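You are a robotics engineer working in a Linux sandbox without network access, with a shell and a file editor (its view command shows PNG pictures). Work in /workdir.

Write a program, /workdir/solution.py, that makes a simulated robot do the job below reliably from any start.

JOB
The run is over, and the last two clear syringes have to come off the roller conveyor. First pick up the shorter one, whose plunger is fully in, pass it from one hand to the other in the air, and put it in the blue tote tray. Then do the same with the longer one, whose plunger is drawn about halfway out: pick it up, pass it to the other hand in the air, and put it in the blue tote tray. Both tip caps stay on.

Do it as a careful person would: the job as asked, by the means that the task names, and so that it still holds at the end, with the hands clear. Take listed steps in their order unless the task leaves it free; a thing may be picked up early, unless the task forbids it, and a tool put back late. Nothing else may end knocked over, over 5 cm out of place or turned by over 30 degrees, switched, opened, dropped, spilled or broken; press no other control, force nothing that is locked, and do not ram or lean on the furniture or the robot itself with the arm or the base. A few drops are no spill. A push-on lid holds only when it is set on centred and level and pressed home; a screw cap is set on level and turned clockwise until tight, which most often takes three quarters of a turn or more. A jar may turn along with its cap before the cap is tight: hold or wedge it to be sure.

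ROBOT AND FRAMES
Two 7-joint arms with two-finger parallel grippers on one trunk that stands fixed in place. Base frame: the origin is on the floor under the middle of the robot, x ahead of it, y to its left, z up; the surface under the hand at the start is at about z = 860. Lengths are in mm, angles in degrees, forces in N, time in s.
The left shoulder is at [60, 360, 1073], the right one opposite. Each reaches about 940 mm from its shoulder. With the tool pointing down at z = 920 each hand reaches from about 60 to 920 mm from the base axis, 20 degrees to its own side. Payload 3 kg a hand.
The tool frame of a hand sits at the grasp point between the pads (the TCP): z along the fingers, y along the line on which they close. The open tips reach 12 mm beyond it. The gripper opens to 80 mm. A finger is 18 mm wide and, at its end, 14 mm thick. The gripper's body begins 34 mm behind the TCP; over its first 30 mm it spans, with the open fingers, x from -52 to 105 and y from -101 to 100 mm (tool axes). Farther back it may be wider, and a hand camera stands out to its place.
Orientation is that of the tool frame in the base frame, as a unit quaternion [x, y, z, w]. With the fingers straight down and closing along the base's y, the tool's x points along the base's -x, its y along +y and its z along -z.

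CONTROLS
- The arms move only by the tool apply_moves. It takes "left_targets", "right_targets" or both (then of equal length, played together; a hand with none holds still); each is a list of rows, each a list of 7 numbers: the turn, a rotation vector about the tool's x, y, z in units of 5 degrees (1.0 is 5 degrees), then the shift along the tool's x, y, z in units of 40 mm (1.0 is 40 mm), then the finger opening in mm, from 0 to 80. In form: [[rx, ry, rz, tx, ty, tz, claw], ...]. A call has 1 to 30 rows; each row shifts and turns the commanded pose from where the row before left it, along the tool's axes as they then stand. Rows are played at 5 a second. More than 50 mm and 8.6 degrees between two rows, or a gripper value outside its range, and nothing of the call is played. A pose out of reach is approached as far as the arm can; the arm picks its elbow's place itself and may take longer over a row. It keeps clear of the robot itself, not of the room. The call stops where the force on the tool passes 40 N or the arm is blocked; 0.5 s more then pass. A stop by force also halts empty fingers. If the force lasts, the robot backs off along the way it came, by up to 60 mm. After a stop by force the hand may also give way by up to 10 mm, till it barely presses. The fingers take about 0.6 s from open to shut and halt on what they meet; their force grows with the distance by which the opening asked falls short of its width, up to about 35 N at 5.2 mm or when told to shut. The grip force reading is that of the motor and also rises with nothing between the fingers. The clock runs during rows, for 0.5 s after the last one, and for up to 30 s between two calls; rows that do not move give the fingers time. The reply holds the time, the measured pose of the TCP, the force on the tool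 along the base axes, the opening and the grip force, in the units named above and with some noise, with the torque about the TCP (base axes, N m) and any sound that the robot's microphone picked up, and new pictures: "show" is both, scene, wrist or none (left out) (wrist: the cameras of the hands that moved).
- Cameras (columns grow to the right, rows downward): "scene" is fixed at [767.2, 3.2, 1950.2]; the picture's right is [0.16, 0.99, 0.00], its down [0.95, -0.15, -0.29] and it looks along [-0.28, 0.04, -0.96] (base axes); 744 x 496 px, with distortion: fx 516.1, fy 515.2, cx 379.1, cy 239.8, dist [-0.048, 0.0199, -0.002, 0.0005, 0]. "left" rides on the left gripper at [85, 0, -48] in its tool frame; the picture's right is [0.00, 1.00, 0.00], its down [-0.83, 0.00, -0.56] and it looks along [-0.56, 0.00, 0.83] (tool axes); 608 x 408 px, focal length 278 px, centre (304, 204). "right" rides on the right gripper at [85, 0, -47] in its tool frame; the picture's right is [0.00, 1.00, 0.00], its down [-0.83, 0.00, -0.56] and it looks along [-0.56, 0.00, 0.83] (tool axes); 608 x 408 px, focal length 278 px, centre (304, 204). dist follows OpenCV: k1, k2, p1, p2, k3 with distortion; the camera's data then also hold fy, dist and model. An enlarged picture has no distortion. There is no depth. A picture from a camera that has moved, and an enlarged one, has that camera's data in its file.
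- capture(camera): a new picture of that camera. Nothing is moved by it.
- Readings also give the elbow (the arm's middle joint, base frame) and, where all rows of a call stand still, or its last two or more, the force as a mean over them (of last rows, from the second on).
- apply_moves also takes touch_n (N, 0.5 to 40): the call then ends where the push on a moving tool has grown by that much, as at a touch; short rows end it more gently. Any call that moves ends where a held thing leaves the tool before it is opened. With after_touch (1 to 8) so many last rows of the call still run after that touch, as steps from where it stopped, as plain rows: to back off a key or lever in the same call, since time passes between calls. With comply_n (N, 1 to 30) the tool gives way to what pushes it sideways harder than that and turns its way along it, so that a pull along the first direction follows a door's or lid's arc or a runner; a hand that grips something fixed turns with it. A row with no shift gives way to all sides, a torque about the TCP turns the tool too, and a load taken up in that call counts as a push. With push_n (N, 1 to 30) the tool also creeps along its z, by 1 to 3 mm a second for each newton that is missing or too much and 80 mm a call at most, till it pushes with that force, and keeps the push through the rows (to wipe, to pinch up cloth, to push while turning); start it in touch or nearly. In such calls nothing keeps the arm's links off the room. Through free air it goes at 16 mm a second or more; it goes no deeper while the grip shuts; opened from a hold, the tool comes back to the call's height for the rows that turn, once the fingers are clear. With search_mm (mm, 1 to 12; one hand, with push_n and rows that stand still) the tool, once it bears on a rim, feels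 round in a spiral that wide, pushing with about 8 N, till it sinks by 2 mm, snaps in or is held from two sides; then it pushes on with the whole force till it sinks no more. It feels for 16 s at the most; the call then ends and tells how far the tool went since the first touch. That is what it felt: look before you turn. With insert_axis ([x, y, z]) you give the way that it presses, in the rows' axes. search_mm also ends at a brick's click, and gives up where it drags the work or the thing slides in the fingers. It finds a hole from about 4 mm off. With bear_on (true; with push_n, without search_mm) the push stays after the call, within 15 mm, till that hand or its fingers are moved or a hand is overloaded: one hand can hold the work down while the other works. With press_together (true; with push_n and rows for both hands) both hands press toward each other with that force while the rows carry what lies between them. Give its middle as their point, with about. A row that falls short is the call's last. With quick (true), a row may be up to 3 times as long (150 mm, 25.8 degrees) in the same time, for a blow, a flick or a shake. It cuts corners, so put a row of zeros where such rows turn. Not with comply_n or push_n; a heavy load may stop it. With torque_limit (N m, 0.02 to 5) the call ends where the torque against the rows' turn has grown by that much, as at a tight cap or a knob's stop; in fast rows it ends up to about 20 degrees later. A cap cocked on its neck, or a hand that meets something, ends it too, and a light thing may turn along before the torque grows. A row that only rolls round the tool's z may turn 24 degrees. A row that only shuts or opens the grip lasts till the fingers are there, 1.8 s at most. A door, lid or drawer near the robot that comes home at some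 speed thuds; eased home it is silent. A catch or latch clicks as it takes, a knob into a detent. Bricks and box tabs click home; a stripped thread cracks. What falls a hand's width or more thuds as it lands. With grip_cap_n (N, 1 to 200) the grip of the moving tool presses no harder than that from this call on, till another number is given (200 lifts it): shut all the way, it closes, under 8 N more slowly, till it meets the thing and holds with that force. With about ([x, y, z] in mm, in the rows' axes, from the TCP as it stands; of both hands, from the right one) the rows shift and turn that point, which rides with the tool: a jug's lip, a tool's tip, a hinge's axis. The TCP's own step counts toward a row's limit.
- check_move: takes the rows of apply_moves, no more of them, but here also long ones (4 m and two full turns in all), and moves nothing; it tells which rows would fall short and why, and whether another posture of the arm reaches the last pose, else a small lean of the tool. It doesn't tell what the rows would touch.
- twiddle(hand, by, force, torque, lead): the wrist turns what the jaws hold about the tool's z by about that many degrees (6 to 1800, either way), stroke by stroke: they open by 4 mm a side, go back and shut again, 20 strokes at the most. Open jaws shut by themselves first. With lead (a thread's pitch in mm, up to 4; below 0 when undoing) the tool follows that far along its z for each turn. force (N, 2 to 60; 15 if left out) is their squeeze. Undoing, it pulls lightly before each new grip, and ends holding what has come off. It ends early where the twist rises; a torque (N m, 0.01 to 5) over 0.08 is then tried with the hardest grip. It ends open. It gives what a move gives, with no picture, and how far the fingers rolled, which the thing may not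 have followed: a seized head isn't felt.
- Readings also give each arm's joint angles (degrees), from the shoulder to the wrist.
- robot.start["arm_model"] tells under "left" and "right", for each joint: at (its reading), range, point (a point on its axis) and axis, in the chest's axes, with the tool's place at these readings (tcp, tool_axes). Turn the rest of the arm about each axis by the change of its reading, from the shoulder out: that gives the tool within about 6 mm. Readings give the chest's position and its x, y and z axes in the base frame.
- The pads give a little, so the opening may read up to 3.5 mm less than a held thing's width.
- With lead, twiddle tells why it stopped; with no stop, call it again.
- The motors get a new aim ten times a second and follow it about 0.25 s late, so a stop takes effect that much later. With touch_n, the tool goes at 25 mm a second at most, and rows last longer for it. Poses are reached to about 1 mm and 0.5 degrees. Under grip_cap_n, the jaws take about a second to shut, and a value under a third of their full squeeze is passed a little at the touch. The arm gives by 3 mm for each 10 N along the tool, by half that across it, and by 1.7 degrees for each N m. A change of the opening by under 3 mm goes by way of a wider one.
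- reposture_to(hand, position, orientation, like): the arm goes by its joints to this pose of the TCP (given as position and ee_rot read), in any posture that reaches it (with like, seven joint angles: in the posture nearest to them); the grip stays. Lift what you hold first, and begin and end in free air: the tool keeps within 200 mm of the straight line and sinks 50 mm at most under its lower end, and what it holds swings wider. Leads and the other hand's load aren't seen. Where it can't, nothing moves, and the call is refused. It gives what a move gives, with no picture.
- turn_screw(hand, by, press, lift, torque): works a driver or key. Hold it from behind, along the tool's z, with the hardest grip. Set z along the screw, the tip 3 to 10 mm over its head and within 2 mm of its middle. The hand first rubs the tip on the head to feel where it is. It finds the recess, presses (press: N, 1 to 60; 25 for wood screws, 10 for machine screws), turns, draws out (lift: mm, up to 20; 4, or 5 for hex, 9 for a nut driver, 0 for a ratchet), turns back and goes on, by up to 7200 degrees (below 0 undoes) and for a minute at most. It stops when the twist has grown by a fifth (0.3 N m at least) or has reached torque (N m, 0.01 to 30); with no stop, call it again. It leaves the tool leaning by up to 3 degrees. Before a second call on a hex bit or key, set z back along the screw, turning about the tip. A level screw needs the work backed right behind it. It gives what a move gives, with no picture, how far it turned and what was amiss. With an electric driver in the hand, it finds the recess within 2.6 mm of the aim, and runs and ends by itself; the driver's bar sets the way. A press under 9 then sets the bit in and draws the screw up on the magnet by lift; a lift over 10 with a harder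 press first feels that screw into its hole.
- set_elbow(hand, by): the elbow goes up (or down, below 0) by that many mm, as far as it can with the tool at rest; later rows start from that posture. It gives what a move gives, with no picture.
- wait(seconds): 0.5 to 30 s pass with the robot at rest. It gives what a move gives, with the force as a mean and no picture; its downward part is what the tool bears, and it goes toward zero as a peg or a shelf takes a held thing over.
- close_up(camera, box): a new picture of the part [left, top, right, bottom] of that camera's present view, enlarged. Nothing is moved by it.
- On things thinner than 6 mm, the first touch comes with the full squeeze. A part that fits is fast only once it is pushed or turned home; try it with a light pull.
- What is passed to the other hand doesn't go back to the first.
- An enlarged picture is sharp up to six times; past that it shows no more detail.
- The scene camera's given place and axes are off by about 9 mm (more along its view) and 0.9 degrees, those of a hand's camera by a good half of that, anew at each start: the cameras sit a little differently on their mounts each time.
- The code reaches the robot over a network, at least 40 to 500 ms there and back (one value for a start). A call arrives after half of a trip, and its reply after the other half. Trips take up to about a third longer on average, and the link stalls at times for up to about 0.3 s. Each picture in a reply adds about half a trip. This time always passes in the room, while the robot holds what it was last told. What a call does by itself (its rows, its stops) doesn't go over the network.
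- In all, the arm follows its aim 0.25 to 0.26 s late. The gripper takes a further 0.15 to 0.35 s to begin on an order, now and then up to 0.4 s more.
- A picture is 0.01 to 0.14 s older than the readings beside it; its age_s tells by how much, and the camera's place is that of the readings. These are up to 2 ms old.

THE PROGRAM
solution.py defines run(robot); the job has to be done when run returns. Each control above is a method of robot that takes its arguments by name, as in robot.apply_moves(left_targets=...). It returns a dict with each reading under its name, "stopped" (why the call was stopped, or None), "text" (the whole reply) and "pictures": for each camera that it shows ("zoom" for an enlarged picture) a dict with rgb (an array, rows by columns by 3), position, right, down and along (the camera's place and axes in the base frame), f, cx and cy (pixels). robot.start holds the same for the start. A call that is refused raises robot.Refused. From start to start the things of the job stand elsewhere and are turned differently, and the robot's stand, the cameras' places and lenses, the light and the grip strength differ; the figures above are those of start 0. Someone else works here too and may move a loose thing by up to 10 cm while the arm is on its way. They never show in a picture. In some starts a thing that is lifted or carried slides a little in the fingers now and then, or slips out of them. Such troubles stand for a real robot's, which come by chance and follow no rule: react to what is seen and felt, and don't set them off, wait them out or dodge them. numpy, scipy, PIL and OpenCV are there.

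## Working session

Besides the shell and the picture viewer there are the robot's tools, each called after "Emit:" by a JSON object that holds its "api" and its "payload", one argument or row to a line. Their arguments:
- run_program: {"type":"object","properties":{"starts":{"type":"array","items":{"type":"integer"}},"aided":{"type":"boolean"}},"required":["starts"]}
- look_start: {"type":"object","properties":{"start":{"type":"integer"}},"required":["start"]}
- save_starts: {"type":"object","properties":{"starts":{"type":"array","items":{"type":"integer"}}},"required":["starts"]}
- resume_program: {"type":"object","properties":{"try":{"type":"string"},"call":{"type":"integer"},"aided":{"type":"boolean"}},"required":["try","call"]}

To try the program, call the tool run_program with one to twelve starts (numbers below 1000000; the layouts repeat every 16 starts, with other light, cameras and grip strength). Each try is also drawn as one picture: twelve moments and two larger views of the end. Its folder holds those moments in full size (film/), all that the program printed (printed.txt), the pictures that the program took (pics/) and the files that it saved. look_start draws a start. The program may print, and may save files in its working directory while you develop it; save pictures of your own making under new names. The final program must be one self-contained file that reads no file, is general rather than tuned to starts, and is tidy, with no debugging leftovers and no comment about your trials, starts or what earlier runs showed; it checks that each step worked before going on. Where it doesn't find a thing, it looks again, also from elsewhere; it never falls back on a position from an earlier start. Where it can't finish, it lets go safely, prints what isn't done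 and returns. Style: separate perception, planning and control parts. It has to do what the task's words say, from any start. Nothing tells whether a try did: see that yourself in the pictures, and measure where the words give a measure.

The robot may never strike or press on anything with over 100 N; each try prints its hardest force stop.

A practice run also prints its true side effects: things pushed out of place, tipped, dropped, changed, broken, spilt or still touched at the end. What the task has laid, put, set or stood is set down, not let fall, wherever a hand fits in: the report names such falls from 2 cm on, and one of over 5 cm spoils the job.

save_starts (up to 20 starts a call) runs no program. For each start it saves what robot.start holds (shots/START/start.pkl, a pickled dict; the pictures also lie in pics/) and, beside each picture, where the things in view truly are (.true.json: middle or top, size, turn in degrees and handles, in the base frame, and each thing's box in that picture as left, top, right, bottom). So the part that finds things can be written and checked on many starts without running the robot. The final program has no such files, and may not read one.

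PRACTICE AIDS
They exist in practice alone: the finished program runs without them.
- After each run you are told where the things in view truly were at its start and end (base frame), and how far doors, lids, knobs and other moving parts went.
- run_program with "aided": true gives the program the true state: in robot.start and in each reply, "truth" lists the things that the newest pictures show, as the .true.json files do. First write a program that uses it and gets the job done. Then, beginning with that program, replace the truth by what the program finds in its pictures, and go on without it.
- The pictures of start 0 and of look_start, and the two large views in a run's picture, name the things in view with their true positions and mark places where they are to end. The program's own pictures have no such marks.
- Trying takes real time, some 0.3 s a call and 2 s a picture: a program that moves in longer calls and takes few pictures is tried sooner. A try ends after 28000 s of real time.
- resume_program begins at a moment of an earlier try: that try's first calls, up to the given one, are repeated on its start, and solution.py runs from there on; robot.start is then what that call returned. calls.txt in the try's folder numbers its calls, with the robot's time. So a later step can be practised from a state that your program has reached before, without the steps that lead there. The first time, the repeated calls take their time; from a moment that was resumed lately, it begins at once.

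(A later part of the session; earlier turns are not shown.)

```bash
cd /workdir; cat src/a_head.py; cat src/b_perception.py
```

```text
"""Take two syringes off a roller conveyor, pass each from hand to hand, and lay them in a blue tray.

Lengths are in mm, angles in degrees, forces in N, and places in the robot's base frame.
The file has four parts: perception, planning, control, and the job that ties them together.
"""
import itertools
from dataclasses import dataclass, replace

import cv2
import numpy as np
from scipy.ndimage import map_coordinates
from scipy.spatial.transform import Rotation

UP = np.array([0.0, 0.0, 1.0])
HANDS = ('left', 'right')
TABLE_Z = 860.0

# The tray: half its length and width at the rim, and the heights of its rim and floor.
TRAY_HALF = np.array([135.0, 95.0])
TRAY_RIM_Z = TABLE_Z + 45.0
TRAY_FLOOR_Z = TABLE_Z + 4.0

# A syringe: stations along its axis, counted from the barrel's middle toward the plunger, and radii.
CAP_END, SHOULDER, STOPPER_IN, FLANGE, THUMB_IN = -84.0, -46.5, -27.0, 57.0, 66.0
CAP_RADIUS, STOPPER_RADIUS, BARREL_RADIUS, FLANGE_RADIUS = 3.7, 7.0, 8.8, 13.2
DRAWN_OUT = 18.0

# A finger pad in the tool frame: half its width, its two ends along z, and its thickness at front and base.
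PAD_HALF_WIDTH, PAD_BASE, PAD_TIP, PAD_FRONT, PAD_BACK = 8.0, -4.0, 12.0, 9.55, 8.0


def unit(vector):
    return vector / np.linalg.norm(vector, axis=-1, keepdims=True)


def turn(rotation_vector):
    return Rotation.from_rotvec(rotation_vector, degrees=True).as_matrix()


def heading(vector):
    return float(np.degrees(np.arctan2(vector[1], vector[0])))


def flat_distance(a, b):
    return float(np.hypot(a[0] - b[0], a[1] - b[1]))


@dataclass(frozen=True)
class Frame:
    """A place and three axes, which are the matrix's columns."""
    origin: np.ndarray
    axes: np.ndarray

    def to_parent(self, points):
        return self.origin + np.asarray(points, float) @ self.axes.T

    def to_local(self, points):
        return (np.asarray(points, float) - self.origin) @ self.axes

    def carry(self, local):
        return Frame(self.to_parent(local.origin), self.axes @ local.axes)

    def relative(self, other):
        return Frame(self.to_local(other.origin), self.axes.T @ other.axes)

    def varied(self, changes):
        """Origins and axes after each change: a shift and a rotation vector in the frame's own axes."""
        changes = np.atleast_2d(changes)
        return self.to_parent(changes[:, :3]), self.axes @ turn(changes[:, 3:])

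    def changed(self, change):
        origins, axes = self.varied(change)
        return Frame(origins[0], axes[0])


@dataclass(frozen=True)
class Syringe:
    """The frame's x runs from the tip to the plunger; drawn is how far the plunger is out.

    A stray syringe has left its place on the rollers, so it may lie aslant and on any background.
    """
    frame: Frame
    drawn: float
    quality: float
    stray: bool = False

    @property
    def kind(self):
        return 'longer' if self.drawn > DRAWN_OUT else 'shorter'

    def point(self, station):
        return self.frame.to_parent([station, 0.0, 0.0])

    def spine(self):
        return np.linspace(self.point(CAP_END), self.point(THUMB_IN + self.drawn), 20)


@dataclass(frozen=True)
class Tray:
    """The frame sits in the middle of the rim, with x along the long side."""
    frame: Frame
    quality: float

    def room(self, points):
        """The least distance by which the points lie inside the rim, seen from above."""
        return float(np.min(TRAY_HALF - np.abs(self.frame.to_local(points)[..., :2])))


# ---------------------------------------------------------------------------------------------------------------------
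# Perception
# ---------------------------------------------------------------------------------------------------------------------

def tool_frame(reading, hand):
    return Frame(np.array(reading[f'{hand}_position'], float),
                 Rotation.from_quat(reading[f'{hand}_ee_rot']).as_matrix())


def camera_frame(picture):
    axes = np.column_stack([picture['right'], picture['down'], picture['along']])
    return Frame(np.array(picture['position'], float), Rotation.from_matrix(axes).as_matrix())


class View:
    """A picture and its camera. Rows from finger_row on show the camera's own gripper."""

    def __init__(self, picture, frame=None, colour_penalty=1.0):
        self.frame = frame or camera_frame(picture)
        self.focal = np.array([picture['f'], picture.get('fy', picture['f'])], float)
        self.centre = np.array([picture['cx'], picture['cy']], float) - 0.5
        self.distortion = picture.get('dist')
        rgb = np.asarray(picture['rgb'], np.float32)
        self.size = np.array(rgb.shape[1::-1])
        self.finger_row = self.size[1]
        smooth = cv2.GaussianBlur(rgb, (0, 0), 0.6)
        self.colours = np.log(smooth + 20.0)
        self.whiteness = np.log(np.maximum(smooth.min(axis=2) - colour_penalty * np.ptp(smooth, axis=2), 0.0) + 30.0)
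        red, green, blue = cv2.split(smooth)
        saturation = np.minimum(blue - red, 1.6 * (blue - green)) / (blue + red + 12.0)
        self.blueness = np.clip((saturation - 0.26) / 0.14, 0.0, 1.0)
        self._slopes = {}

    def pixels(self, camera_points):
        depth = camera_points[..., 2:]
        flat = np.where(depth > 1.0, camera_points[..., :2] / np.maximum(depth, 1.0), 5.0)
        if self.distortion is not None:
            k1, k2, p1, p2, _ = self.distortion
            x, y = flat[..., 0], flat[..., 1]
            r2 = np.minimum(x * x + y * y, 2.0)
            gain = 1.0 + k1 * r2 + k2 * r2 * r2
            flat = np.stack([x * gain + 2 * p1 * x * y + p2 * (r2 + 2 * x * x),
                             y * gain + 2 * p2 * x * y + p1 * (r2 + 2 * y * y)], axis=-1)
        return flat * self.focal + self.centre

    def project(self, points):
        return self.pixels(self.frame.to_local(points))

    def shows(self, pixels):
        return np.all((pixels >= 1) & (pixels <= self.size - 2), axis=-1)

    def sample(self, image, pixels):
        return map_coordinates(image, [pixels[..., 1], pixels[..., 0]], order=1, mode='nearest')

    def edge_match(self, pixels, ahead, blur, softness, glow=0.0):
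        """How the picture's slope lies to an outline that runs from each pixel toward the one ahead.

        Gives the slope's part across the outline (1: a clear edge, brighter on the right) and its part along it.
        glow is the number of pixels by which the bright side seems to spread over the dark one.
        """
        if blur not in self._slopes:
            smooth = cv2.GaussianBlur(self.whiteness, (0, 0), blur)
            self._slopes[blur] = [slope * 2.5 * blur for slope in np.gradient(smooth)[::-1]]
        step = ahead - pixels
        dx, dy = np.moveaxis(step, -1, 0) / (np.linalg.norm(step, axis=-1) + 1e-9)
        places = pixels + np.stack([glow * dy, -glow * dx], axis=-1)
        gx, gy = (self.sample(slope, places) for slope in self._slopes[blur])
        scale = self.shows(pixels) / np.sqrt(gx * gx + gy * gy + softness ** 2)
        return (gy * dx - gx * dy) * scale, (gx * dx + gy * dy) * scale

    def top_view(self, image, middle, half, pitch):
        """The image spread over the level plane through middle, with each cell's place and whether it is seen."""
        offsets = np.arange(-half, half + pitch / 2, pitch)
        x, y = np.meshgrid(offsets, offsets)
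        places = middle + np.dstack([x, y, np.zeros_like(x)])
        pixels = self.project(places).astype(np.float32)
        seen = self.shows(pixels) & (pixels[..., 1] < self.finger_row)
        return cv2.remap(image, pixels, None, cv2.INTER_LINEAR, borderMode=cv2.BORDER_REPLICATE), places, seen

    def aim(self, height):
        """Where the middle of the picture meets a level plane, and how far around that the picture reaches."""
        along = self.frame.axes[:, 2]
        distance = (self.frame.origin[2] - height) / max(-along[2], 0.5)
        middle = self.frame.origin + along * distance
        return np.array([middle[0], middle[1], height]), float(np.clip(1.3 * distance, 200.0, 750.0))


def grid(*ranges):
    return np.array(list(itertools.product(*ranges)), float)


def climb(score, start, steps, halvings=4):
    """Walk uphill from start on a score that takes many parameter rows at once; a step of 0 locks a parameter."""
    best = np.array(start, float)
    moves = grid(*[(0.0, -step, step) if step else (0.0,) for step in steps])
    moves = moves[np.count_nonzero(moves, axis=1) <= 3]
    for _ in range(halvings):
        for _ in range(12):
            scores = score(best + moves)
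            choice = int(np.argmax(scores))
            if choice == 0:
                break
            best = best + moves[choice]
        moves = moves / 2
    return best, float(scores[choice])


def stroke(start, end, count, weight):
    """Rows of point, direction and weight along a straight edge."""
    start, end = np.array(start, float), np.array(end, float)
    share = (np.arange(count)[:, None] + 0.5) / count
    return np.column_stack([start + share * (end - start), np.tile([*unit(end - start), weight], (count, 1))])


def mirrored(edges):
    """The edges together with their mirror image in y, which keeps the same side on its right."""
    return np.vstack([edges, edges * [1, -1, 1, -1, 1, -1, 1]])


def pad_edges(gap):
    """The outline of the dark finger pads in the tool frame, with the brighter side on its right."""
    x, inner = PAD_HALF_WIDTH, gap / 2 + 1.5
    front, back = gap / 2 + PAD_FRONT, gap / 2 + PAD_BACK
    return mirrored(np.vstack([stroke((x, front, PAD_BASE), (x, front, PAD_TIP), 10, 1.0),
                               stroke((-x, back, PAD_BASE), (x, back, PAD_BASE), 8, 1.0),
                               stroke((x, front, PAD_TIP), (x, inner, PAD_TIP), 5, 0.6),
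                               stroke((-x, inner, PAD_BASE), (-x, back, PAD_BASE), 5, 0.6)]))


def calibrate_camera(readings, hand):
    """The change that takes a hand camera's given frame to its true one, found from where it sees its own pads."""
    shots = []
    for reading in readings:
        picture = reading['pictures'][hand]
        mount = tool_frame(reading, hand).relative(camera_frame(picture))
        shots.append((View(picture, mount, colour_penalty=0.0), pad_edges(reading[f'{hand}_finger_gap'])))

    def score(changes, blur):
        total = 0.0
        for view, edges in shots:
            origins, axes = view.frame.varied(changes)
            points = (edges[:, :3] - origins[:, None]) @ axes
            ahead = points + 0.1 * edges[:, 3:6] @ axes
            across, _ = view.edge_match(view.pixels(points), view.pixels(ahead), blur, 0.5)
            total = total + across @ edges[:, 6] / edges[:, 6].sum()
        return total / len(shots) - 0.01 * np.sum(changes[:, 3:] ** 2, axis=1)

    sideways = np.arange(-15, 15.1, 1.5)
    changes = grid(sideways, sideways, np.arange(-27, 27.1, 3), [0], [0], [0])
    starts = changes[np.argsort(-score(changes, 2.5))[:3]]
    rough = max((climb(lambda c: score(c, 2.5), start, (1, 1, 2, 0, 0, 0), 2) for start in starts), key=lambda f: f[1])
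    return climb(lambda c: score(c, 0.9), rough[0], (0.4, 0.4, 0.8, 0, 0, 0.4))


def hand_view(reading, hand, correction):
    picture = reading['pictures'][hand]
    view = View(picture, camera_frame(picture).changed(correction))
    view.finger_row = view.project(tool_frame(reading, hand).to_parent([PAD_HALF_WIDTH, 0.0, PAD_TIP]))[1] - 3
    return view


def arc(station, radius, angles, weight):
    """Rows of point, direction and weight on a circle round the syringe's axis."""
    a = np.radians(angles)
    zero = np.zeros_like(a)
    return np.column_stack([zero + station, radius * np.cos(a), radius * np.sin(a),
                            zero, -np.sin(a), np.cos(a), zero + weight])


# A syringe's outline, with x along its axis and z toward the camera. The sides have the syringe on their right.
SYRINGE_SIDES = mirrored(np.vstack([
    stroke((-37, BARREL_RADIUS, 0), (47, BARREL_RADIUS, 0), 20, 1.0),
    stroke((SHOULDER + 1, 7.3, 0), (-39, 8.2, 0), 2, 1.0),
    stroke((SHOULDER - 0.5, 4.5, 0), (SHOULDER + 0.5, 6.7, 0), 2, 2.0)]))
SYRINGE_MARKS = mirrored(np.vstack([
    stroke((CAP_END + 5, CAP_RADIUS - 0.6, 0), (SHOULDER - 3, CAP_RADIUS + 0.4, 0), 8, 1.0),
    stroke((CAP_END, 0, 0), (CAP_END, 2, 0), 1, 2.0),
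    arc(FLANGE, FLANGE_RADIUS, [-36, -24, -12, 0, 12, 24, 36], 1.0)]))
SYRINGE_EDGES = np.vstack([SYRINGE_SIDES, SYRINGE_MARKS])
SYRINGE_WEIGHTS = SYRINGE_EDGES[:, 6] / SYRINGE_EDGES[:, 6].sum()
IS_SIDE = np.arange(len(SYRINGE_EDGES)) < len(SYRINGE_SIDES)
IS_CROSSWISE = np.abs(SYRINGE_EDGES[:, 3]) < 0.8
SHOULDER_POINTS = np.flatnonzero(np.abs(SYRINGE_EDGES[:, 0] - SHOULDER) < 1).reshape(2, -1)
GLOW = 0.6


def facing(view, origins, axes):
    """Syringe axes rolled so that z points toward the camera."""
    along = axes[..., 0]
    side = unit(np.cross(view.frame.origin - origins, along))
    return np.stack([along, side, np.cross(along, side)], axis=-1)


def outline_match(view, frame, changes, blur, bright):
    """For each change of the frame, how well each outline point fits, and whether it is in the picture.

    With bright, the barrel has to be much lighter than what lies behind it; without, any faint edge counts.
    """
    origins, axes = frame.varied(changes)
    to_base = facing(view, origins, axes).transpose(0, 2, 1)
    points = origins[:, None] + SYRINGE_EDGES[:, :3] @ to_base
    pixels = view.project(points)
    ahead = view.project(points + 0.1 * SYRINGE_EDGES[:, 3:6] @ to_base)
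    across, along = view.edge_match(pixels, ahead, blur, 0.25 if bright else 0.03, GLOW * bright * IS_SIDE)
    return np.where(bright & IS_SIDE, across, across ** 2 - along ** 2), view.shows(pixels)


def plunger_travel(view, frame):
    """How far the plunger is out, from where its dark stopper sits in the barrel, and how much darker that is."""
    stations = np.arange(-46.0, 56.0)
    barrel = Frame(frame.origin, facing(view, frame.origin, frame.axes))
    x, y = grid(stations, np.linspace(-6, 6, 9)).T
    pixels = view.project(barrel.to_parent(np.column_stack([x, y, np.sqrt(STOPPER_RADIUS ** 2 - y ** 2)])))
    profile = np.median(view.sample(view.whiteness, pixels).reshape(len(stations), -1), axis=1)

    def level(start, end):
        return profile[(stations >= start) & (stations <= end)].mean()

    travels = np.arange(-2.0, 56.0)
    contrasts = [min(level(at - 18, at - 11), level(at + 10, at + 18)) - level(at - 8, at + 8)
                 for at in STOPPER_IN + travels]
    best = int(np.argmax(contrasts))
    return max(float(travels[best]), 0.0), float(contrasts[best])


def fit_outline(view, frame, trials, steps, leeway, bright=True):
    """The syringe frame that fits best near the given one, how well its outline fits, and how well its ends do.

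    trials are the changes tried first, steps those of the refinement, and leeway says what change is unremarkable.
    """
    def score(changes, blur):
        match, _ = outline_match(view, frame, changes, blur, bright)
        return match @ SYRINGE_WEIGHTS - 0.01 * np.sum((changes / leeway) ** 2, axis=1)

    pixels_per_mm = view.focal[0] / max(view.frame.to_local(frame.origin)[2], 50.0)
    coarse, fine = (round(float(np.clip(mm * pixels_per_mm, 0.7, 3.0)), 1) for mm in (1.3 if bright else 0.7, 0.4))
    change = trials[np.argmax(score(trials, coarse))]
    change, _ = climb(lambda c: score(c, coarse), change, steps, 1)
    change, _ = climb(lambda c: score(c, fine), change, np.array(steps) / 2, 3)
    (match,), (seen,) = outline_match(view, frame, change, fine, bright)
    if bright:
        ends = match[SHOULDER_POINTS].mean(axis=1).min() / 0.6
    else:
        ends = match[IS_CROSSWISE].sum() / max(seen[IS_CROSSWISE].sum(), 1) / 0.45
    return frame.changed(change), match @ SYRINGE_WEIGHTS / max(seen @ SYRINGE_WEIGHTS, 0.7), ends


def fit_syringe(view, *search):
    frame, outline, ends = fit_outline(view, *search)
    drawn, stopper = plunger_travel(view, frame)
    return Syringe(frame, drawn, float(outline * np.clip(ends, 0.3, 1.0) * np.clip(stopper / 0.08, 0.5, 1.0)))


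def light_bars(view, height, count):
    """Frames of the most barrel-like light strips that the picture shows on a level plane."""
    middle, half = view.aim(height)
    pitch = 2.0
    image, places, seen = view.top_view(np.exp(view.whiteness), middle, half, pitch)
    size = image.shape[0]
    pivot = ((size - 1) / 2, (size - 1) / 2)
    best, best_angle = np.zeros_like(image), np.zeros_like(image)
    for angle in np.arange(0.0, 180.0, 6.0):
        spin = cv2.getRotationMatrix2D(pivot, angle, 1.0)
        level = cv2.warpAffine(image, spin, (size, size), borderMode=cv2.BORDER_REPLICATE)
        strip = cv2.blur(level, (13, 7))
        piece = (strip - np.maximum(np.roll(strip, 9, axis=0), np.roll(strip, -9, axis=0))) / (strip + 100.0)
        pieces = np.stack([np.roll(piece, shift, axis=1) for shift in (-13, 0, 13)])
        bar = (pieces.min(axis=0) + pieces.mean(axis=0)) / 2
        bar *= cv2.warpAffine(seen.astype(np.float32), spin, (size, size))
        bar -= 0.7 * np.maximum(np.maximum(np.roll(bar, 65, axis=1), np.roll(bar, -65, axis=1)), 0.0)
        bar = cv2.warpAffine(bar, spin, (size, size), flags=cv2.INTER_LINEAR | cv2.WARP_INVERSE_MAP)
        best_angle[bar > best] = angle
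        best = np.maximum(best, bar)
    frames = []
    while len(frames) < count and best.max() > 0.02:
        cell = np.unravel_index(np.argmax(best), best.shape)
        frames.append(Frame(places[cell], turn([0, 0, best_angle[cell]])))
        best[np.all(np.abs(frames[-1].to_local(places)) < [45, 14, 1], axis=-1)] = 0.0
    return frames


def find_syringes(view, height, count=10):
    """The syringes that lie at about this height, the clearest first."""
    trials = grid(np.arange(-10, 11, 2.5), [-2, 0, 2], [0], [0], [0], [-3, 0, 3])
    starts = grid([-22, 0, 22], [0], [0], [0], [0], [0, 180])
    found = [fit_syringe(view, bar.changed(start), trials, (1.5, 1, 2, 0, 0, 1), np.array([40, 20, 15, 1, 1, 20]))
             for bar in light_bars(view, height, count) for start in starts]
    return distinct([syringe for syringe in found if syringe.quality > 0.3])


def distinct(syringes):
    kept = []
    for syringe in sorted(syringes, key=lambda s: -s.quality):
        if not any(np.all(np.abs(other.frame.to_local(syringe.frame.origin)[:2]) < [90, 14]) for other in kept):
            kept.append(syringe)
    return kept


def find_changes(before, after, near):
    """Syringe-sized patches around a place that differ between two pictures of one camera, the nearest first.

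    Each is given twice, since the tip may be at either end.
    """
    change = after.colours - before.colours
    change = np.abs(cv2.GaussianBlur(change - np.median(change, axis=(0, 1)), (0, 0), 0.6)).max(axis=2)
    image, places, seen = after.top_view(change, near, 400.0, 2.0)
    mask = cv2.morphologyEx(((image > 0.07) & seen).astype(np.uint8), cv2.MORPH_CLOSE, np.ones((5, 5), np.uint8))
    _, labels, stats, _ = cv2.connectedComponentsWithStats(mask)
    patches = []
    for label in np.flatnonzero(stats[1:, cv2.CC_STAT_AREA] > 450) + 1:
        middle, sides, angle = cv2.minAreaRect(places[labels == label, :2].astype(np.float32))
        if 110.0 < max(sides) < 240.0:
            for yaw in angle + np.array([0.0, 180.0] if sides[0] > sides[1] else [90.0, 270.0]):
                patches.append(Syringe(Frame(np.array([*middle, near[2]]), turn([0, 0, yaw])), 0.0, 0.0, stray=True))
    return sorted(patches, key=lambda patch: flat_distance(patch.frame.origin, near))


def find_strays(view, hint):
    """Syringes within a few centimetres of a hint, on any background, at any slant and with either end first."""
    level = Frame(hint.frame.origin, turn([0, 0, heading(hint.frame.axes[:, 0])]))
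    yaws = np.add.outer([0, 180], np.arange(-18, 19, 2)).ravel()
    starts = grid(np.arange(-28, 29, 7), np.arange(-36, 37, 1.5), [0], [0], [0], yaws)
    trials = grid(np.arange(-12, 13, 3), [-1.5, 0, 1.5], [-12, -5, 2, 9], [0], [-12, -4, 4, 12], [-1.5, 0, 1.5])
    found = []
    for bright, blur in ((True, 2.0), (False, 1.2)):
        scores = outline_match(view, level, starts, blur, bright)[0] @ SYRINGE_WEIGHTS
        for _ in range(8):
            start = starts[np.argmax(scores)]
            scores[np.all(np.abs(starts - start) < [15, 5, 1, 1, 1, 5], axis=1)] = -1.0
            found.append(fit_syringe(view, level.changed(start), trials, (1.5, 0.7, 2, 0, 2, 0.7),
                                     np.array([30, 20, 15, 1, 12, 12]), bright))
    return distinct([replace(syringe, stray=True) for syringe in found])


def refit_lying(view, syringe):
    """The same syringe in a closer picture."""
    if not syringe.stray:
        trials = grid(np.arange(-12, 13, 2), np.arange(-6, 7, 1.5), [-8, -4, 0, 4, 8], [0], [0], [-3, 0, 3])
        return fit_syringe(view, syringe.frame, trials, (1, 0.7, 1.5, 0, 1, 0.8), np.array([20, 12, 8, 1, 2.5, 8]))
    trials = grid(np.arange(-9, 10, 3), np.arange(-4, 5), [-8, -4, 0, 4], [0], [-5, 0, 5], [-2, 0, 2])
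    fits = [fit_syringe(view, syringe.frame, trials, (1, 0.5, 1.5, 0, 1, 0.6), np.array([10, 6, 8, 1, 8, 4]), bright)
            for bright in (True, False)]
    return replace(max(fits, key=lambda fit: fit.quality), stray=True)


def refit_held(view, tool, held):
    """A held syringe's frame in the tool's. It may have slid along the pads or tilted, but not gone sideways."""
    trials = grid(np.arange(-8, 9, 2), [0], np.arange(-4, 5, 2), [0], np.arange(-12, 13, 3), [0])
    best, to_beat = held, 0.45
    for toward_tips in (0.0, 9.0):
        start = tool.carry(Frame(held.origin + [0.0, 0.0, toward_tips], held.axes))
        frame, outline, ends = fit_outline(view, start, trials, (1, 0.4, 1, 0, 1, 0.4), np.array([5, 1, 5, 1, 6, 1]))
        quality = outline * np.clip(ends, 0.7, 1.0)
        if quality > to_beat:
            best, to_beat = tool.relative(frame), quality + 0.06
    return best


def cap_is_on(view, syringe):
    (match,), _ = outline_match(view, syringe.frame, np.zeros(6), 0.8, False)
    return match[SYRINGE_EDGES[:, 0] < SHOULDER - 15.0].mean() > 0.35


def tray_outline_score(view, frame, changes, band):
    """For each change of the tray's frame: the share of its outline that is blue inside only, and the share in view."""
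    side = np.linspace(-0.85, 0.85, 14)
    ones = np.ones_like(side)
    rim = np.vstack([np.column_stack([sign * ones, side]) for sign in (-1, 1)]
                    + [np.column_stack([side, sign * ones]) for sign in (-1, 1)])
    outward = np.trunc(rim)
    origins, axes = frame.varied(changes)

    def blue(offset, drop):
        local = np.column_stack([rim * TRAY_HALF + outward * offset, np.full(len(rim), -drop)])
        pixels = view.project(origins[:, None] + local @ axes.transpose(0, 2, 1))
        return view.sample(view.blueness, pixels), view.shows(pixels)

    total = 0.0
    for offset in (band / 3, band):
        (inside, seen), (beside, seen_beside) = blue(-offset, 0.0), blue(offset, 0.0)
        beside_foot, _ = blue(offset - 6.0, TRAY_RIM_Z - TABLE_Z)
        total = total + np.mean((inside - np.minimum(beside, beside_foot)) * seen * seen_beside, axis=1)
    return total / 2, np.mean(seen * seen_beside, axis=1)


def tray_is_at(view, tray):
    (match,), (share,) = tray_outline_score(view, tray.frame, np.zeros(6), 18.0)
    return match >= 0.3 * share


def fit_tray(view, frame):
    change = np.zeros(6)
    for band in (20.0, 6.0):
        change, quality = climb(lambda c: tray_outline_score(view, frame, c, band)[0] - 1e-5 * np.sum(c ** 2, 1),
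                                change, np.array([1, 1, 0, 0, 0, 0.4]) * band / 2.5, 3)
    return Tray(frame.changed(change), quality)


def find_tray(view):
    """The best match for the tray in the picture, or None."""
    middle, half = view.aim(TRAY_RIM_Z)
    pitch = 6.0
    image, places, seen = view.top_view(view.blueness, middle, half + 100.0, pitch)
    image = (image - 0.3) * seen
    offsets = np.arange(-33, 34) * pitch
    cells = np.dstack(np.meshgrid(offsets, offsets))
    fits = []
    for angle in np.arange(0.0, 180.0, 6.0):
        axes = turn([0, 0, angle])
        depth = np.min(TRAY_HALF - np.abs(cells @ axes[:2, :2]), axis=-1)
        kernel = (depth > 0).astype(np.float32) - ((depth <= 0) & (depth > -24))
        response = cv2.filter2D(image.astype(np.float32), -1, kernel, borderType=cv2.BORDER_CONSTANT)
        cell = np.unravel_index(np.argmax(response), response.shape)
        fits.append((response[cell], Frame(places[cell], axes)))
    fits.sort(key=lambda fit: -fit[0])
    tray = max((fit_tray(view, frame) for _, frame in fits[:4]), key=lambda t: t.quality)
    return tray if tray.quality > 0.3 else None
```

```bash
cd /workdir; cat src/c_planning.py src/d_control.py
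```

```text
# ---------------------------------------------------------------------------------------------------------------------
# Planning
# ---------------------------------------------------------------------------------------------------------------------

FINGERS_DOWN = np.diag([-1.0, 1.0, -1.0])
SIDE = {'left': 1.0, 'right': -1.0}
OTHER = {'left': 'right', 'right': 'left'}
WRIST_MIDDLE, WRIST_SWING = -45.0, 135.0

NOSE_GRIP, REAR_GRIP = -12.0, 22.0      # the two stations on the barrel where the hands take hold
GRIP_DEPTH, SHALLOW_DEPTH = -1.5, 7.5   # the barrel's axis along the tool's z, in a deep grip and in a poor one
ROLLER_PITCH = 31.75
PICK_OPENING, PASS_OPENING, LAY_OPENING = 34.0, 45.0, 28.0
FINGER_THICKNESS = 14.0
WALL_LEAN = 10.0                        # how far the tray's floor ends inside its rim
CARRY_Z, PASS_Z, LOOK_Z, PARK_Z = 985.0, 1085.0, 1080.0, 1190.0
SLOT_OFFSET = 28.0


def pose(position, yaw=0.0, roll=0.0, pitch=0.0):
    """A tool pose; with all angles 0 the fingers point down and the camera is on the robot's side."""
    spin = Rotation.from_euler('ZYX', [yaw, pitch, roll], degrees=True).as_matrix()
    return Frame(np.array(position, float), spin @ FINGERS_DOWN)


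def at_height(frame, height):
    return Frame(np.array([frame.origin[0], frame.origin[1], height]), frame.axes)


def shifted(frame, shift):
    return Frame(frame.origin + shift, frame.axes)


def shoulder_of(hand):
    return np.array([60.0, 360.0 * SIDE[hand], 1073.0])


def bearing_of(hand, position):
    return heading(position - shoulder_of(hand))


def wrist_angle(hand, position, yaw):
    """The last joint's angle for this yaw at this place, with the elbow up."""
    return (SIDE[hand] * (yaw - bearing_of(hand, position)) - WRIST_MIDDLE + 180.0) % 360.0 - 180.0 + WRIST_MIDDLE


def angles_of(hand, tool):
    """Yaw, roll and pitch of a tool pose, with the yaw counted so that it does not jump within the wrist's range."""
    yaw, pitch, roll = Rotation.from_matrix(tool.axes @ FINGERS_DOWN).as_euler('ZYX', degrees=True)
    return np.array([bearing_of(hand, tool.origin) + SIDE[hand] * wrist_angle(hand, tool.origin, yaw), roll, pitch])


def rows_between(hand, start, goal, pace, opening):
    """Rows for apply_moves that lead straight from one pose to another, by at most pace mm each."""
    first, last = angles_of(hand, start), angles_of(hand, goal)
    count = int(np.ceil(max(np.linalg.norm(goal.origin - start.origin) / pace, np.linalg.norm(last - first) / 6.5, 1)))
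    places, angles = np.linspace(start.origin, goal.origin, count + 1), np.linspace(first, last, count + 1)
    poses = [pose(place, *angle) for place, angle in zip(places, angles)]
    steps = [before.relative(after) for before, after in zip(poses, poses[1:])]
    return [[*(Rotation.from_matrix(step.axes).as_rotvec(degrees=True) / 5.0).tolist(),
             *(step.origin / 40.0).tolist(), float(opening)] for step in steps]


def parking_pose(hand):
    """Out of the scene camera's way, yet far enough ahead that the elbow does not stand out behind the robot."""
    return pose([470.0, 520.0 * SIDE[hand], PARK_Z])


def points_down(tool):
    return tool.axes[2, 2] < -0.7


def easy_joints(hand, tool):
    """Roughly the posture that reaches a pose from above, with the elbow up."""
    wrist = wrist_angle(hand, tool.origin, float(angles_of(hand, tool)[0]))
    return [-SIDE[hand] * bearing_of(hand, tool.origin), 0.0, 0.0, 120.0, 0.0, 70.0, wrist]


def search_poses(near):
    """Hands and poses from which to look over all that is in reach, those closest to a given place first."""
    views = []
    for hand in ('right', 'left'):
        for bearing, radius in ((0, 470), (45, 420), (-35, 460), (80, 400), (-20, 600), (-60, 420)):
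            yaw = bearing * SIDE[hand]
            outward = turn([0, 0, yaw])[:, 0]
            place = shoulder_of(hand) + outward * radius
            distance = 0.0 if near is None else flat_distance(place + outward * 110.0, near)
            views.append((distance, hand, at_height(pose(place, yaw), 1170.0)))
    return [view[1:] for view in sorted(views, key=lambda view: view[0])]


def reaching_hands(syringe, hands=HANDS):
    """Those of the hands that reach the syringe, which has to lie ahead of the robot."""
    place = syringe.frame.origin
    return [hand for hand in hands if place[0] > 0.0 and flat_distance(place, shoulder_of(hand)) < 790.0]


def grasp_pose(hand, syringe, station):
    """Fingers down across the barrel, the camera on the tip's side unless the wrist cannot turn that far."""
    yaw = heading(syringe.frame.axes[:, 0])
    reachable = abs(wrist_angle(hand, syringe.frame.origin, yaw) - WRIST_MIDDLE) < WRIST_SWING
    return pose(syringe.point(station), yaw if reachable else yaw + 180.0)


def hover_pose(hand, syringe):
    """A pose above the syringe from which the hand's camera sees all of it."""
    middle = grasp_pose(hand, syringe, 5.0)
    return shifted(middle, middle.axes[:, 0] * 18.0 + UP * 135.0)


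def finger_outline(opening):
    """Points that cover both fingers, in the tool frame."""
    return grid([-9, 9], np.outer([-1, 1], opening / 2 + np.linspace(0, FINGER_THICKNESS, 3)).ravel(), [0])


def flat_gap(points, syringes):
    """How far the points are from the nearest syringe's axis, seen from above."""
    return min((np.linalg.norm(points[:, None, :2] - syringe.spine()[:, :2], axis=-1).min() for syringe in syringes),
               default=np.inf)


def free_stations(hand, syringe, tray, beside):
    """The stations at which the open fingers keep off the tray's walls and the other syringes, the best first."""
    def is_free(station):
        fingers = grasp_pose(hand, syringe, station).to_parent(finger_outline(PICK_OPENING))
        off_walls = tray.room(fingers) > WALL_LEAN or max(map(tray.room, fingers)) < 0.0
        return off_walls and flat_gap(fingers, beside) > BARREL_RADIUS

    stations = [REAR_GRIP, NOSE_GRIP, REAR_GRIP + 18.0, NOSE_GRIP - 16.0]
    camera_at_plunger = grasp_pose(hand, syringe, 0.0).axes[:, 0] @ syringe.frame.axes[:, 0] > 0
    return list(filter(is_free, [NOSE_GRIP, REAR_GRIP, *stations[2:]] if camera_at_plunger else stations))


def grip_station(held):
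    """The station of a held syringe that lies between the pads."""
    return float(-held.origin[0] / held.axes[0, 0])


def is_shallow(held):
    """Whether the barrel sits so near the fingertips that a small slide would lose it."""
    return held.to_parent([grip_station(held), 0.0, 0.0])[2] > SHALLOW_DEPTH


def roller_top(groove, conveyor, tray):
    """The tool pose over the roller next to a groove, on the tray's side."""
    toward_tray = np.sign((tray.frame.origin - groove.origin) @ conveyor)
    return shifted(groove, conveyor * toward_tray * ROLLER_PITCH / 2)


def pass_point(tray):
    x, y, _ = tray.frame.origin
    return np.array([np.clip(x, 430.0, 600.0), np.clip(y, -200.0, 200.0), PASS_Z])


def carry_route(tool, tray, conveyor):
    """Poses that lead to the tray. From the conveyor they follow it as far as the table, so as not to cross the gap."""
    route = []
    if conveyor is not None:
        way = tray.frame.origin - tool.origin
        along, inward = (axis * np.sign(way @ axis) for axis in (conveyor, np.cross(UP, conveyor)))
        route.append(at_height(shifted(tool, along * max(way @ along - 50.0, 0.0) + inward * 20.0), CARRY_Z))
    return route + [at_height(pose(pass_point(tray)), CARRY_Z)]


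def offer_pose(giver, tray):
    return pose(pass_point(tray) + [17.0, 0.0, 0.0], roll=-90.0 * SIDE[giver])


def take_pose(giver_tool, held):
    """The pose in which the other hand faces the giver and has the free part of the barrel between its pads."""
    station = grip_station(held)
    station += (REAR_GRIP - NOSE_GRIP) * (1.0 if station < (NOSE_GRIP + REAR_GRIP) / 2 else -1.0)
    x, _, z = held.to_parent([station, 0.0, 0.0])
    tilt = np.clip(np.degrees(np.arctan(held.axes[2, 0] / held.axes[0, 0])), -10.0, 10.0)
    local = Frame(np.array([x, 0.0, z + GRIP_DEPTH]), turn([0, -tilt, 0]) @ turn([180, 0, 0]))
    return giver_tool.carry(local)


def upright(held):
    """The same held frame, rolled about the syringe's axis so that its z points back along the fingers."""
    along = held.axes[:, 0]
    side = unit(np.cross([0.0, 0.0, -1.0], along))
    return Frame(held.origin, np.column_stack([along, side, np.cross(along, side)]))


def tray_yaw(hand, tray):
    """The tool yaw along the tray's long side that is easier on the wrist."""
    yaw = heading(tray.frame.axes[:, 0])
    return min((yaw, yaw + 180.0), key=lambda y: abs(wrist_angle(hand, tray.frame.origin, y)))


def tray_look_pose(hand, tray, beside):
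    """A pose that shows the whole tray, off to one side so that a held syringe does not hide those in it."""
    middle = at_height(pose(tray.frame.origin, tray_yaw(hand, tray)), LOOK_Z)
    taken = sum(middle.to_local(syringe.frame.origin)[1] for syringe in beside)
    return Frame(middle.to_parent([55.0, -45.0 * np.sign(taken), 0.0]), middle.axes)


def slot_pose(hand, tray, carried, beside):
    """The tool pose that lays the carried syringe along the tray, clear of the walls and of the syringes in it."""
    middle = pose(tray.frame.origin, tray_yaw(hand, tray))
    spine = carried.spine()

    def merit(offset):
        tool = Frame(middle.to_parent([offset[0] - spine[:, 0].mean(), offset[1], 0.0]), middle.axes)
        axis, fingers = tool.to_parent(spine), tool.to_parent(finger_outline(LAY_OPENING))
        margins = [12.0, tray.room(axis) - WALL_LEAN - FLANGE_RADIUS, tray.room(fingers) - 24.0,
                   flat_gap(axis, beside) - 2 * FLANGE_RADIUS, flat_gap(fingers, beside) - FLANGE_RADIUS]
        return min(margins) - 0.02 * abs(offset[0]) - 0.05 * abs(abs(offset[1]) - SLOT_OFFSET), tool

    offsets = grid(np.arange(-32, 33, 8), np.arange(-44, 45, 4))
    return at_height(max(map(merit, offsets), key=lambda option: option[0])[1], TRAY_FLOOR_Z + PAD_TIP)


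# ---------------------------------------------------------------------------------------------------------------------
# Control
# ---------------------------------------------------------------------------------------------------------------------

LIGHT_GRIP, FULL_GRIP = 4.0, 200.0


class Setback(Exception):
    """A step failed, and the syringe has to be looked for again."""


class Stuck(Exception):
    """A step failed, and there is no other way to try."""


class Arms:
    """Moves the two arms and checks every move against the readings."""

    def __init__(self, robot):
        self.robot = robot
        self.reading = robot.start
        self.opening = {hand: self.gap(hand) for hand in HANDS}
        self.holding = set()

    def tool(self, hand):
        return tool_frame(self.reading, hand)

    def gap(self, hand):
        return float(np.clip(self.reading[f'{hand}_finger_gap'], 0.0, 80.0))

    def has_barrel(self, hand):
        return 13.0 < self.gap(hand) < 21.0

    def still(self, hand, count):
        return [[0.0] * 6 + [self.opening[hand]]] * count

    def play(self, rows, show=None, **options):
        """Play rows for one or both hands, and give the reason if they were stopped."""
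        total = len(next(iter(rows.values())))
        for first in range(0, total, 30):
            if show and first + 30 >= total:
                options['show'] = show
            targets = {f'{hand}_targets': part[first:first + 30] for hand, part in rows.items()}
            self.reading = self.robot.apply_moves(**targets, **options)
            self.check_hold()
            if self.reading['stopped']:
                break
        return self.reading['stopped']

    def check_hold(self):
        gone = 'left the tool' in (self.reading['stopped'] or '') and len(self.holding) == 1
        lost = {hand for hand in self.holding if gone or self.gap(hand) < 13.0}
        self.holding -= lost
        if lost and not self.holding:
            raise Setback(f'it slipped out of the {lost.pop()} hand')

    def glide(self, hand, goal, pace, **options):
        return self.play({hand: rows_between(hand, self.tool(hand), goal, pace, self.opening[hand])}, **options)

    def is_at(self, hand, goal, tolerance):
        error = goal.relative(self.tool(hand))
        twist = np.degrees(Rotation.from_matrix(error.axes).magnitude())
        return np.linalg.norm(error.origin) <= tolerance and twist <= 1.0 + tolerance / 3

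    def move(self, hand, goal, pace=35.0, tolerance=6.0):
        """Go straight to a pose in free air; try again, and then from a fresh posture, where the hand falls short."""
        for attempt in range(3):
            if attempt:
                self.raise_elbow(hand)
            stopped = self.glide(hand, goal, pace)
            if self.is_at(hand, goal, tolerance):
                return
            if stopped and 'force' in stopped:
                raise Setback(f'the {hand} hand met something on its way')
        if not self.is_at(hand, goal, max(tolerance, 4.0)):
            raise Setback(f'the {hand} hand could not reach {goal.origin.round()}')

    def reposture(self, hand, goal):
        """Go by the joints to a pose in free air, ending with the elbow up. Where that is refused, stay."""
        try:
            self.reading = self.robot.reposture_to(hand=hand, position=goal.origin.tolist(),
                                                   orientation=Rotation.from_matrix(goal.axes).as_quat().tolist(),
                                                   like=easy_joints(hand, goal))
        except self.robot.Refused:
            return
        self.check_hold()

    def raise_elbow(self, hand):
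        """Undo the sideways drift of the elbow, so that it stays clear of the room."""
        tool = self.tool(hand)
        drift = abs(self.reading[f'{hand}_joint angles'][2])
        if points_down(tool) and tool.origin[2] > CARRY_Z - 10.0 and drift > 10.0:
            self.reposture(hand, tool)

    def rise(self, hand, height, pace=15.0):
        if self.tool(hand).origin[2] < height - 5.0:
            self.glide(hand, at_height(self.tool(hand), height), pace)

    def draw_back(self, hand):
        tool = self.tool(hand)
        self.glide(hand, shifted(tool, tool.axes[:, 2] * -140.0), 20.0)

    def travel(self, hand, goal):
        """Bring an empty hand to a pose, the long way by the joints and at a safe height. It may fall short."""
        if not self.is_at(hand, goal, 100.0):
            self.rise(hand, LOOK_Z, 25.0)
            self.reposture(hand, at_height(goal, max(goal.origin[2], LOOK_Z)))
        if not self.is_at(hand, goal, 6.0):
            self.glide(hand, goal, 30.0)
            self.raise_elbow(hand)

    def park(self, hand):
        if not self.is_at(hand, parking_pose(hand), 30.0):
            self.travel(hand, parking_pose(hand))

    def feel_down(self, hand, goal, pace=1.0, force=2.0):
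        """Go slowly toward a pose, and tell whether something was touched on the way."""
        return bool(self.glide(hand, goal, pace, touch_n=force))

    def close(self, hand, force):
        """Shut the fingers, and tell whether they hold a barrel."""
        self.opening[hand] = 0.0
        self.play({hand: self.still(hand, 3)}, grip_cap_n=force)
        if self.gap(hand) >= 21.0:
            self.play({hand: self.still(hand, 5)})
        if self.has_barrel(hand):
            self.holding.add(hand)
        return self.has_barrel(hand)

    def open(self, hand, opening):
        self.holding.discard(hand)
        self.opening[hand] = opening
        for _ in range(3):
            self.play({hand: self.still(hand, 3)})
            if self.gap(hand) > opening - 4.0:
                return

    def picture(self, *hands):
        """A reading with new pictures from these hands, taken at rest."""
        self.play({hand: self.still(hand, 1) for hand in hands}, show='wrist')
        return self.reading
```

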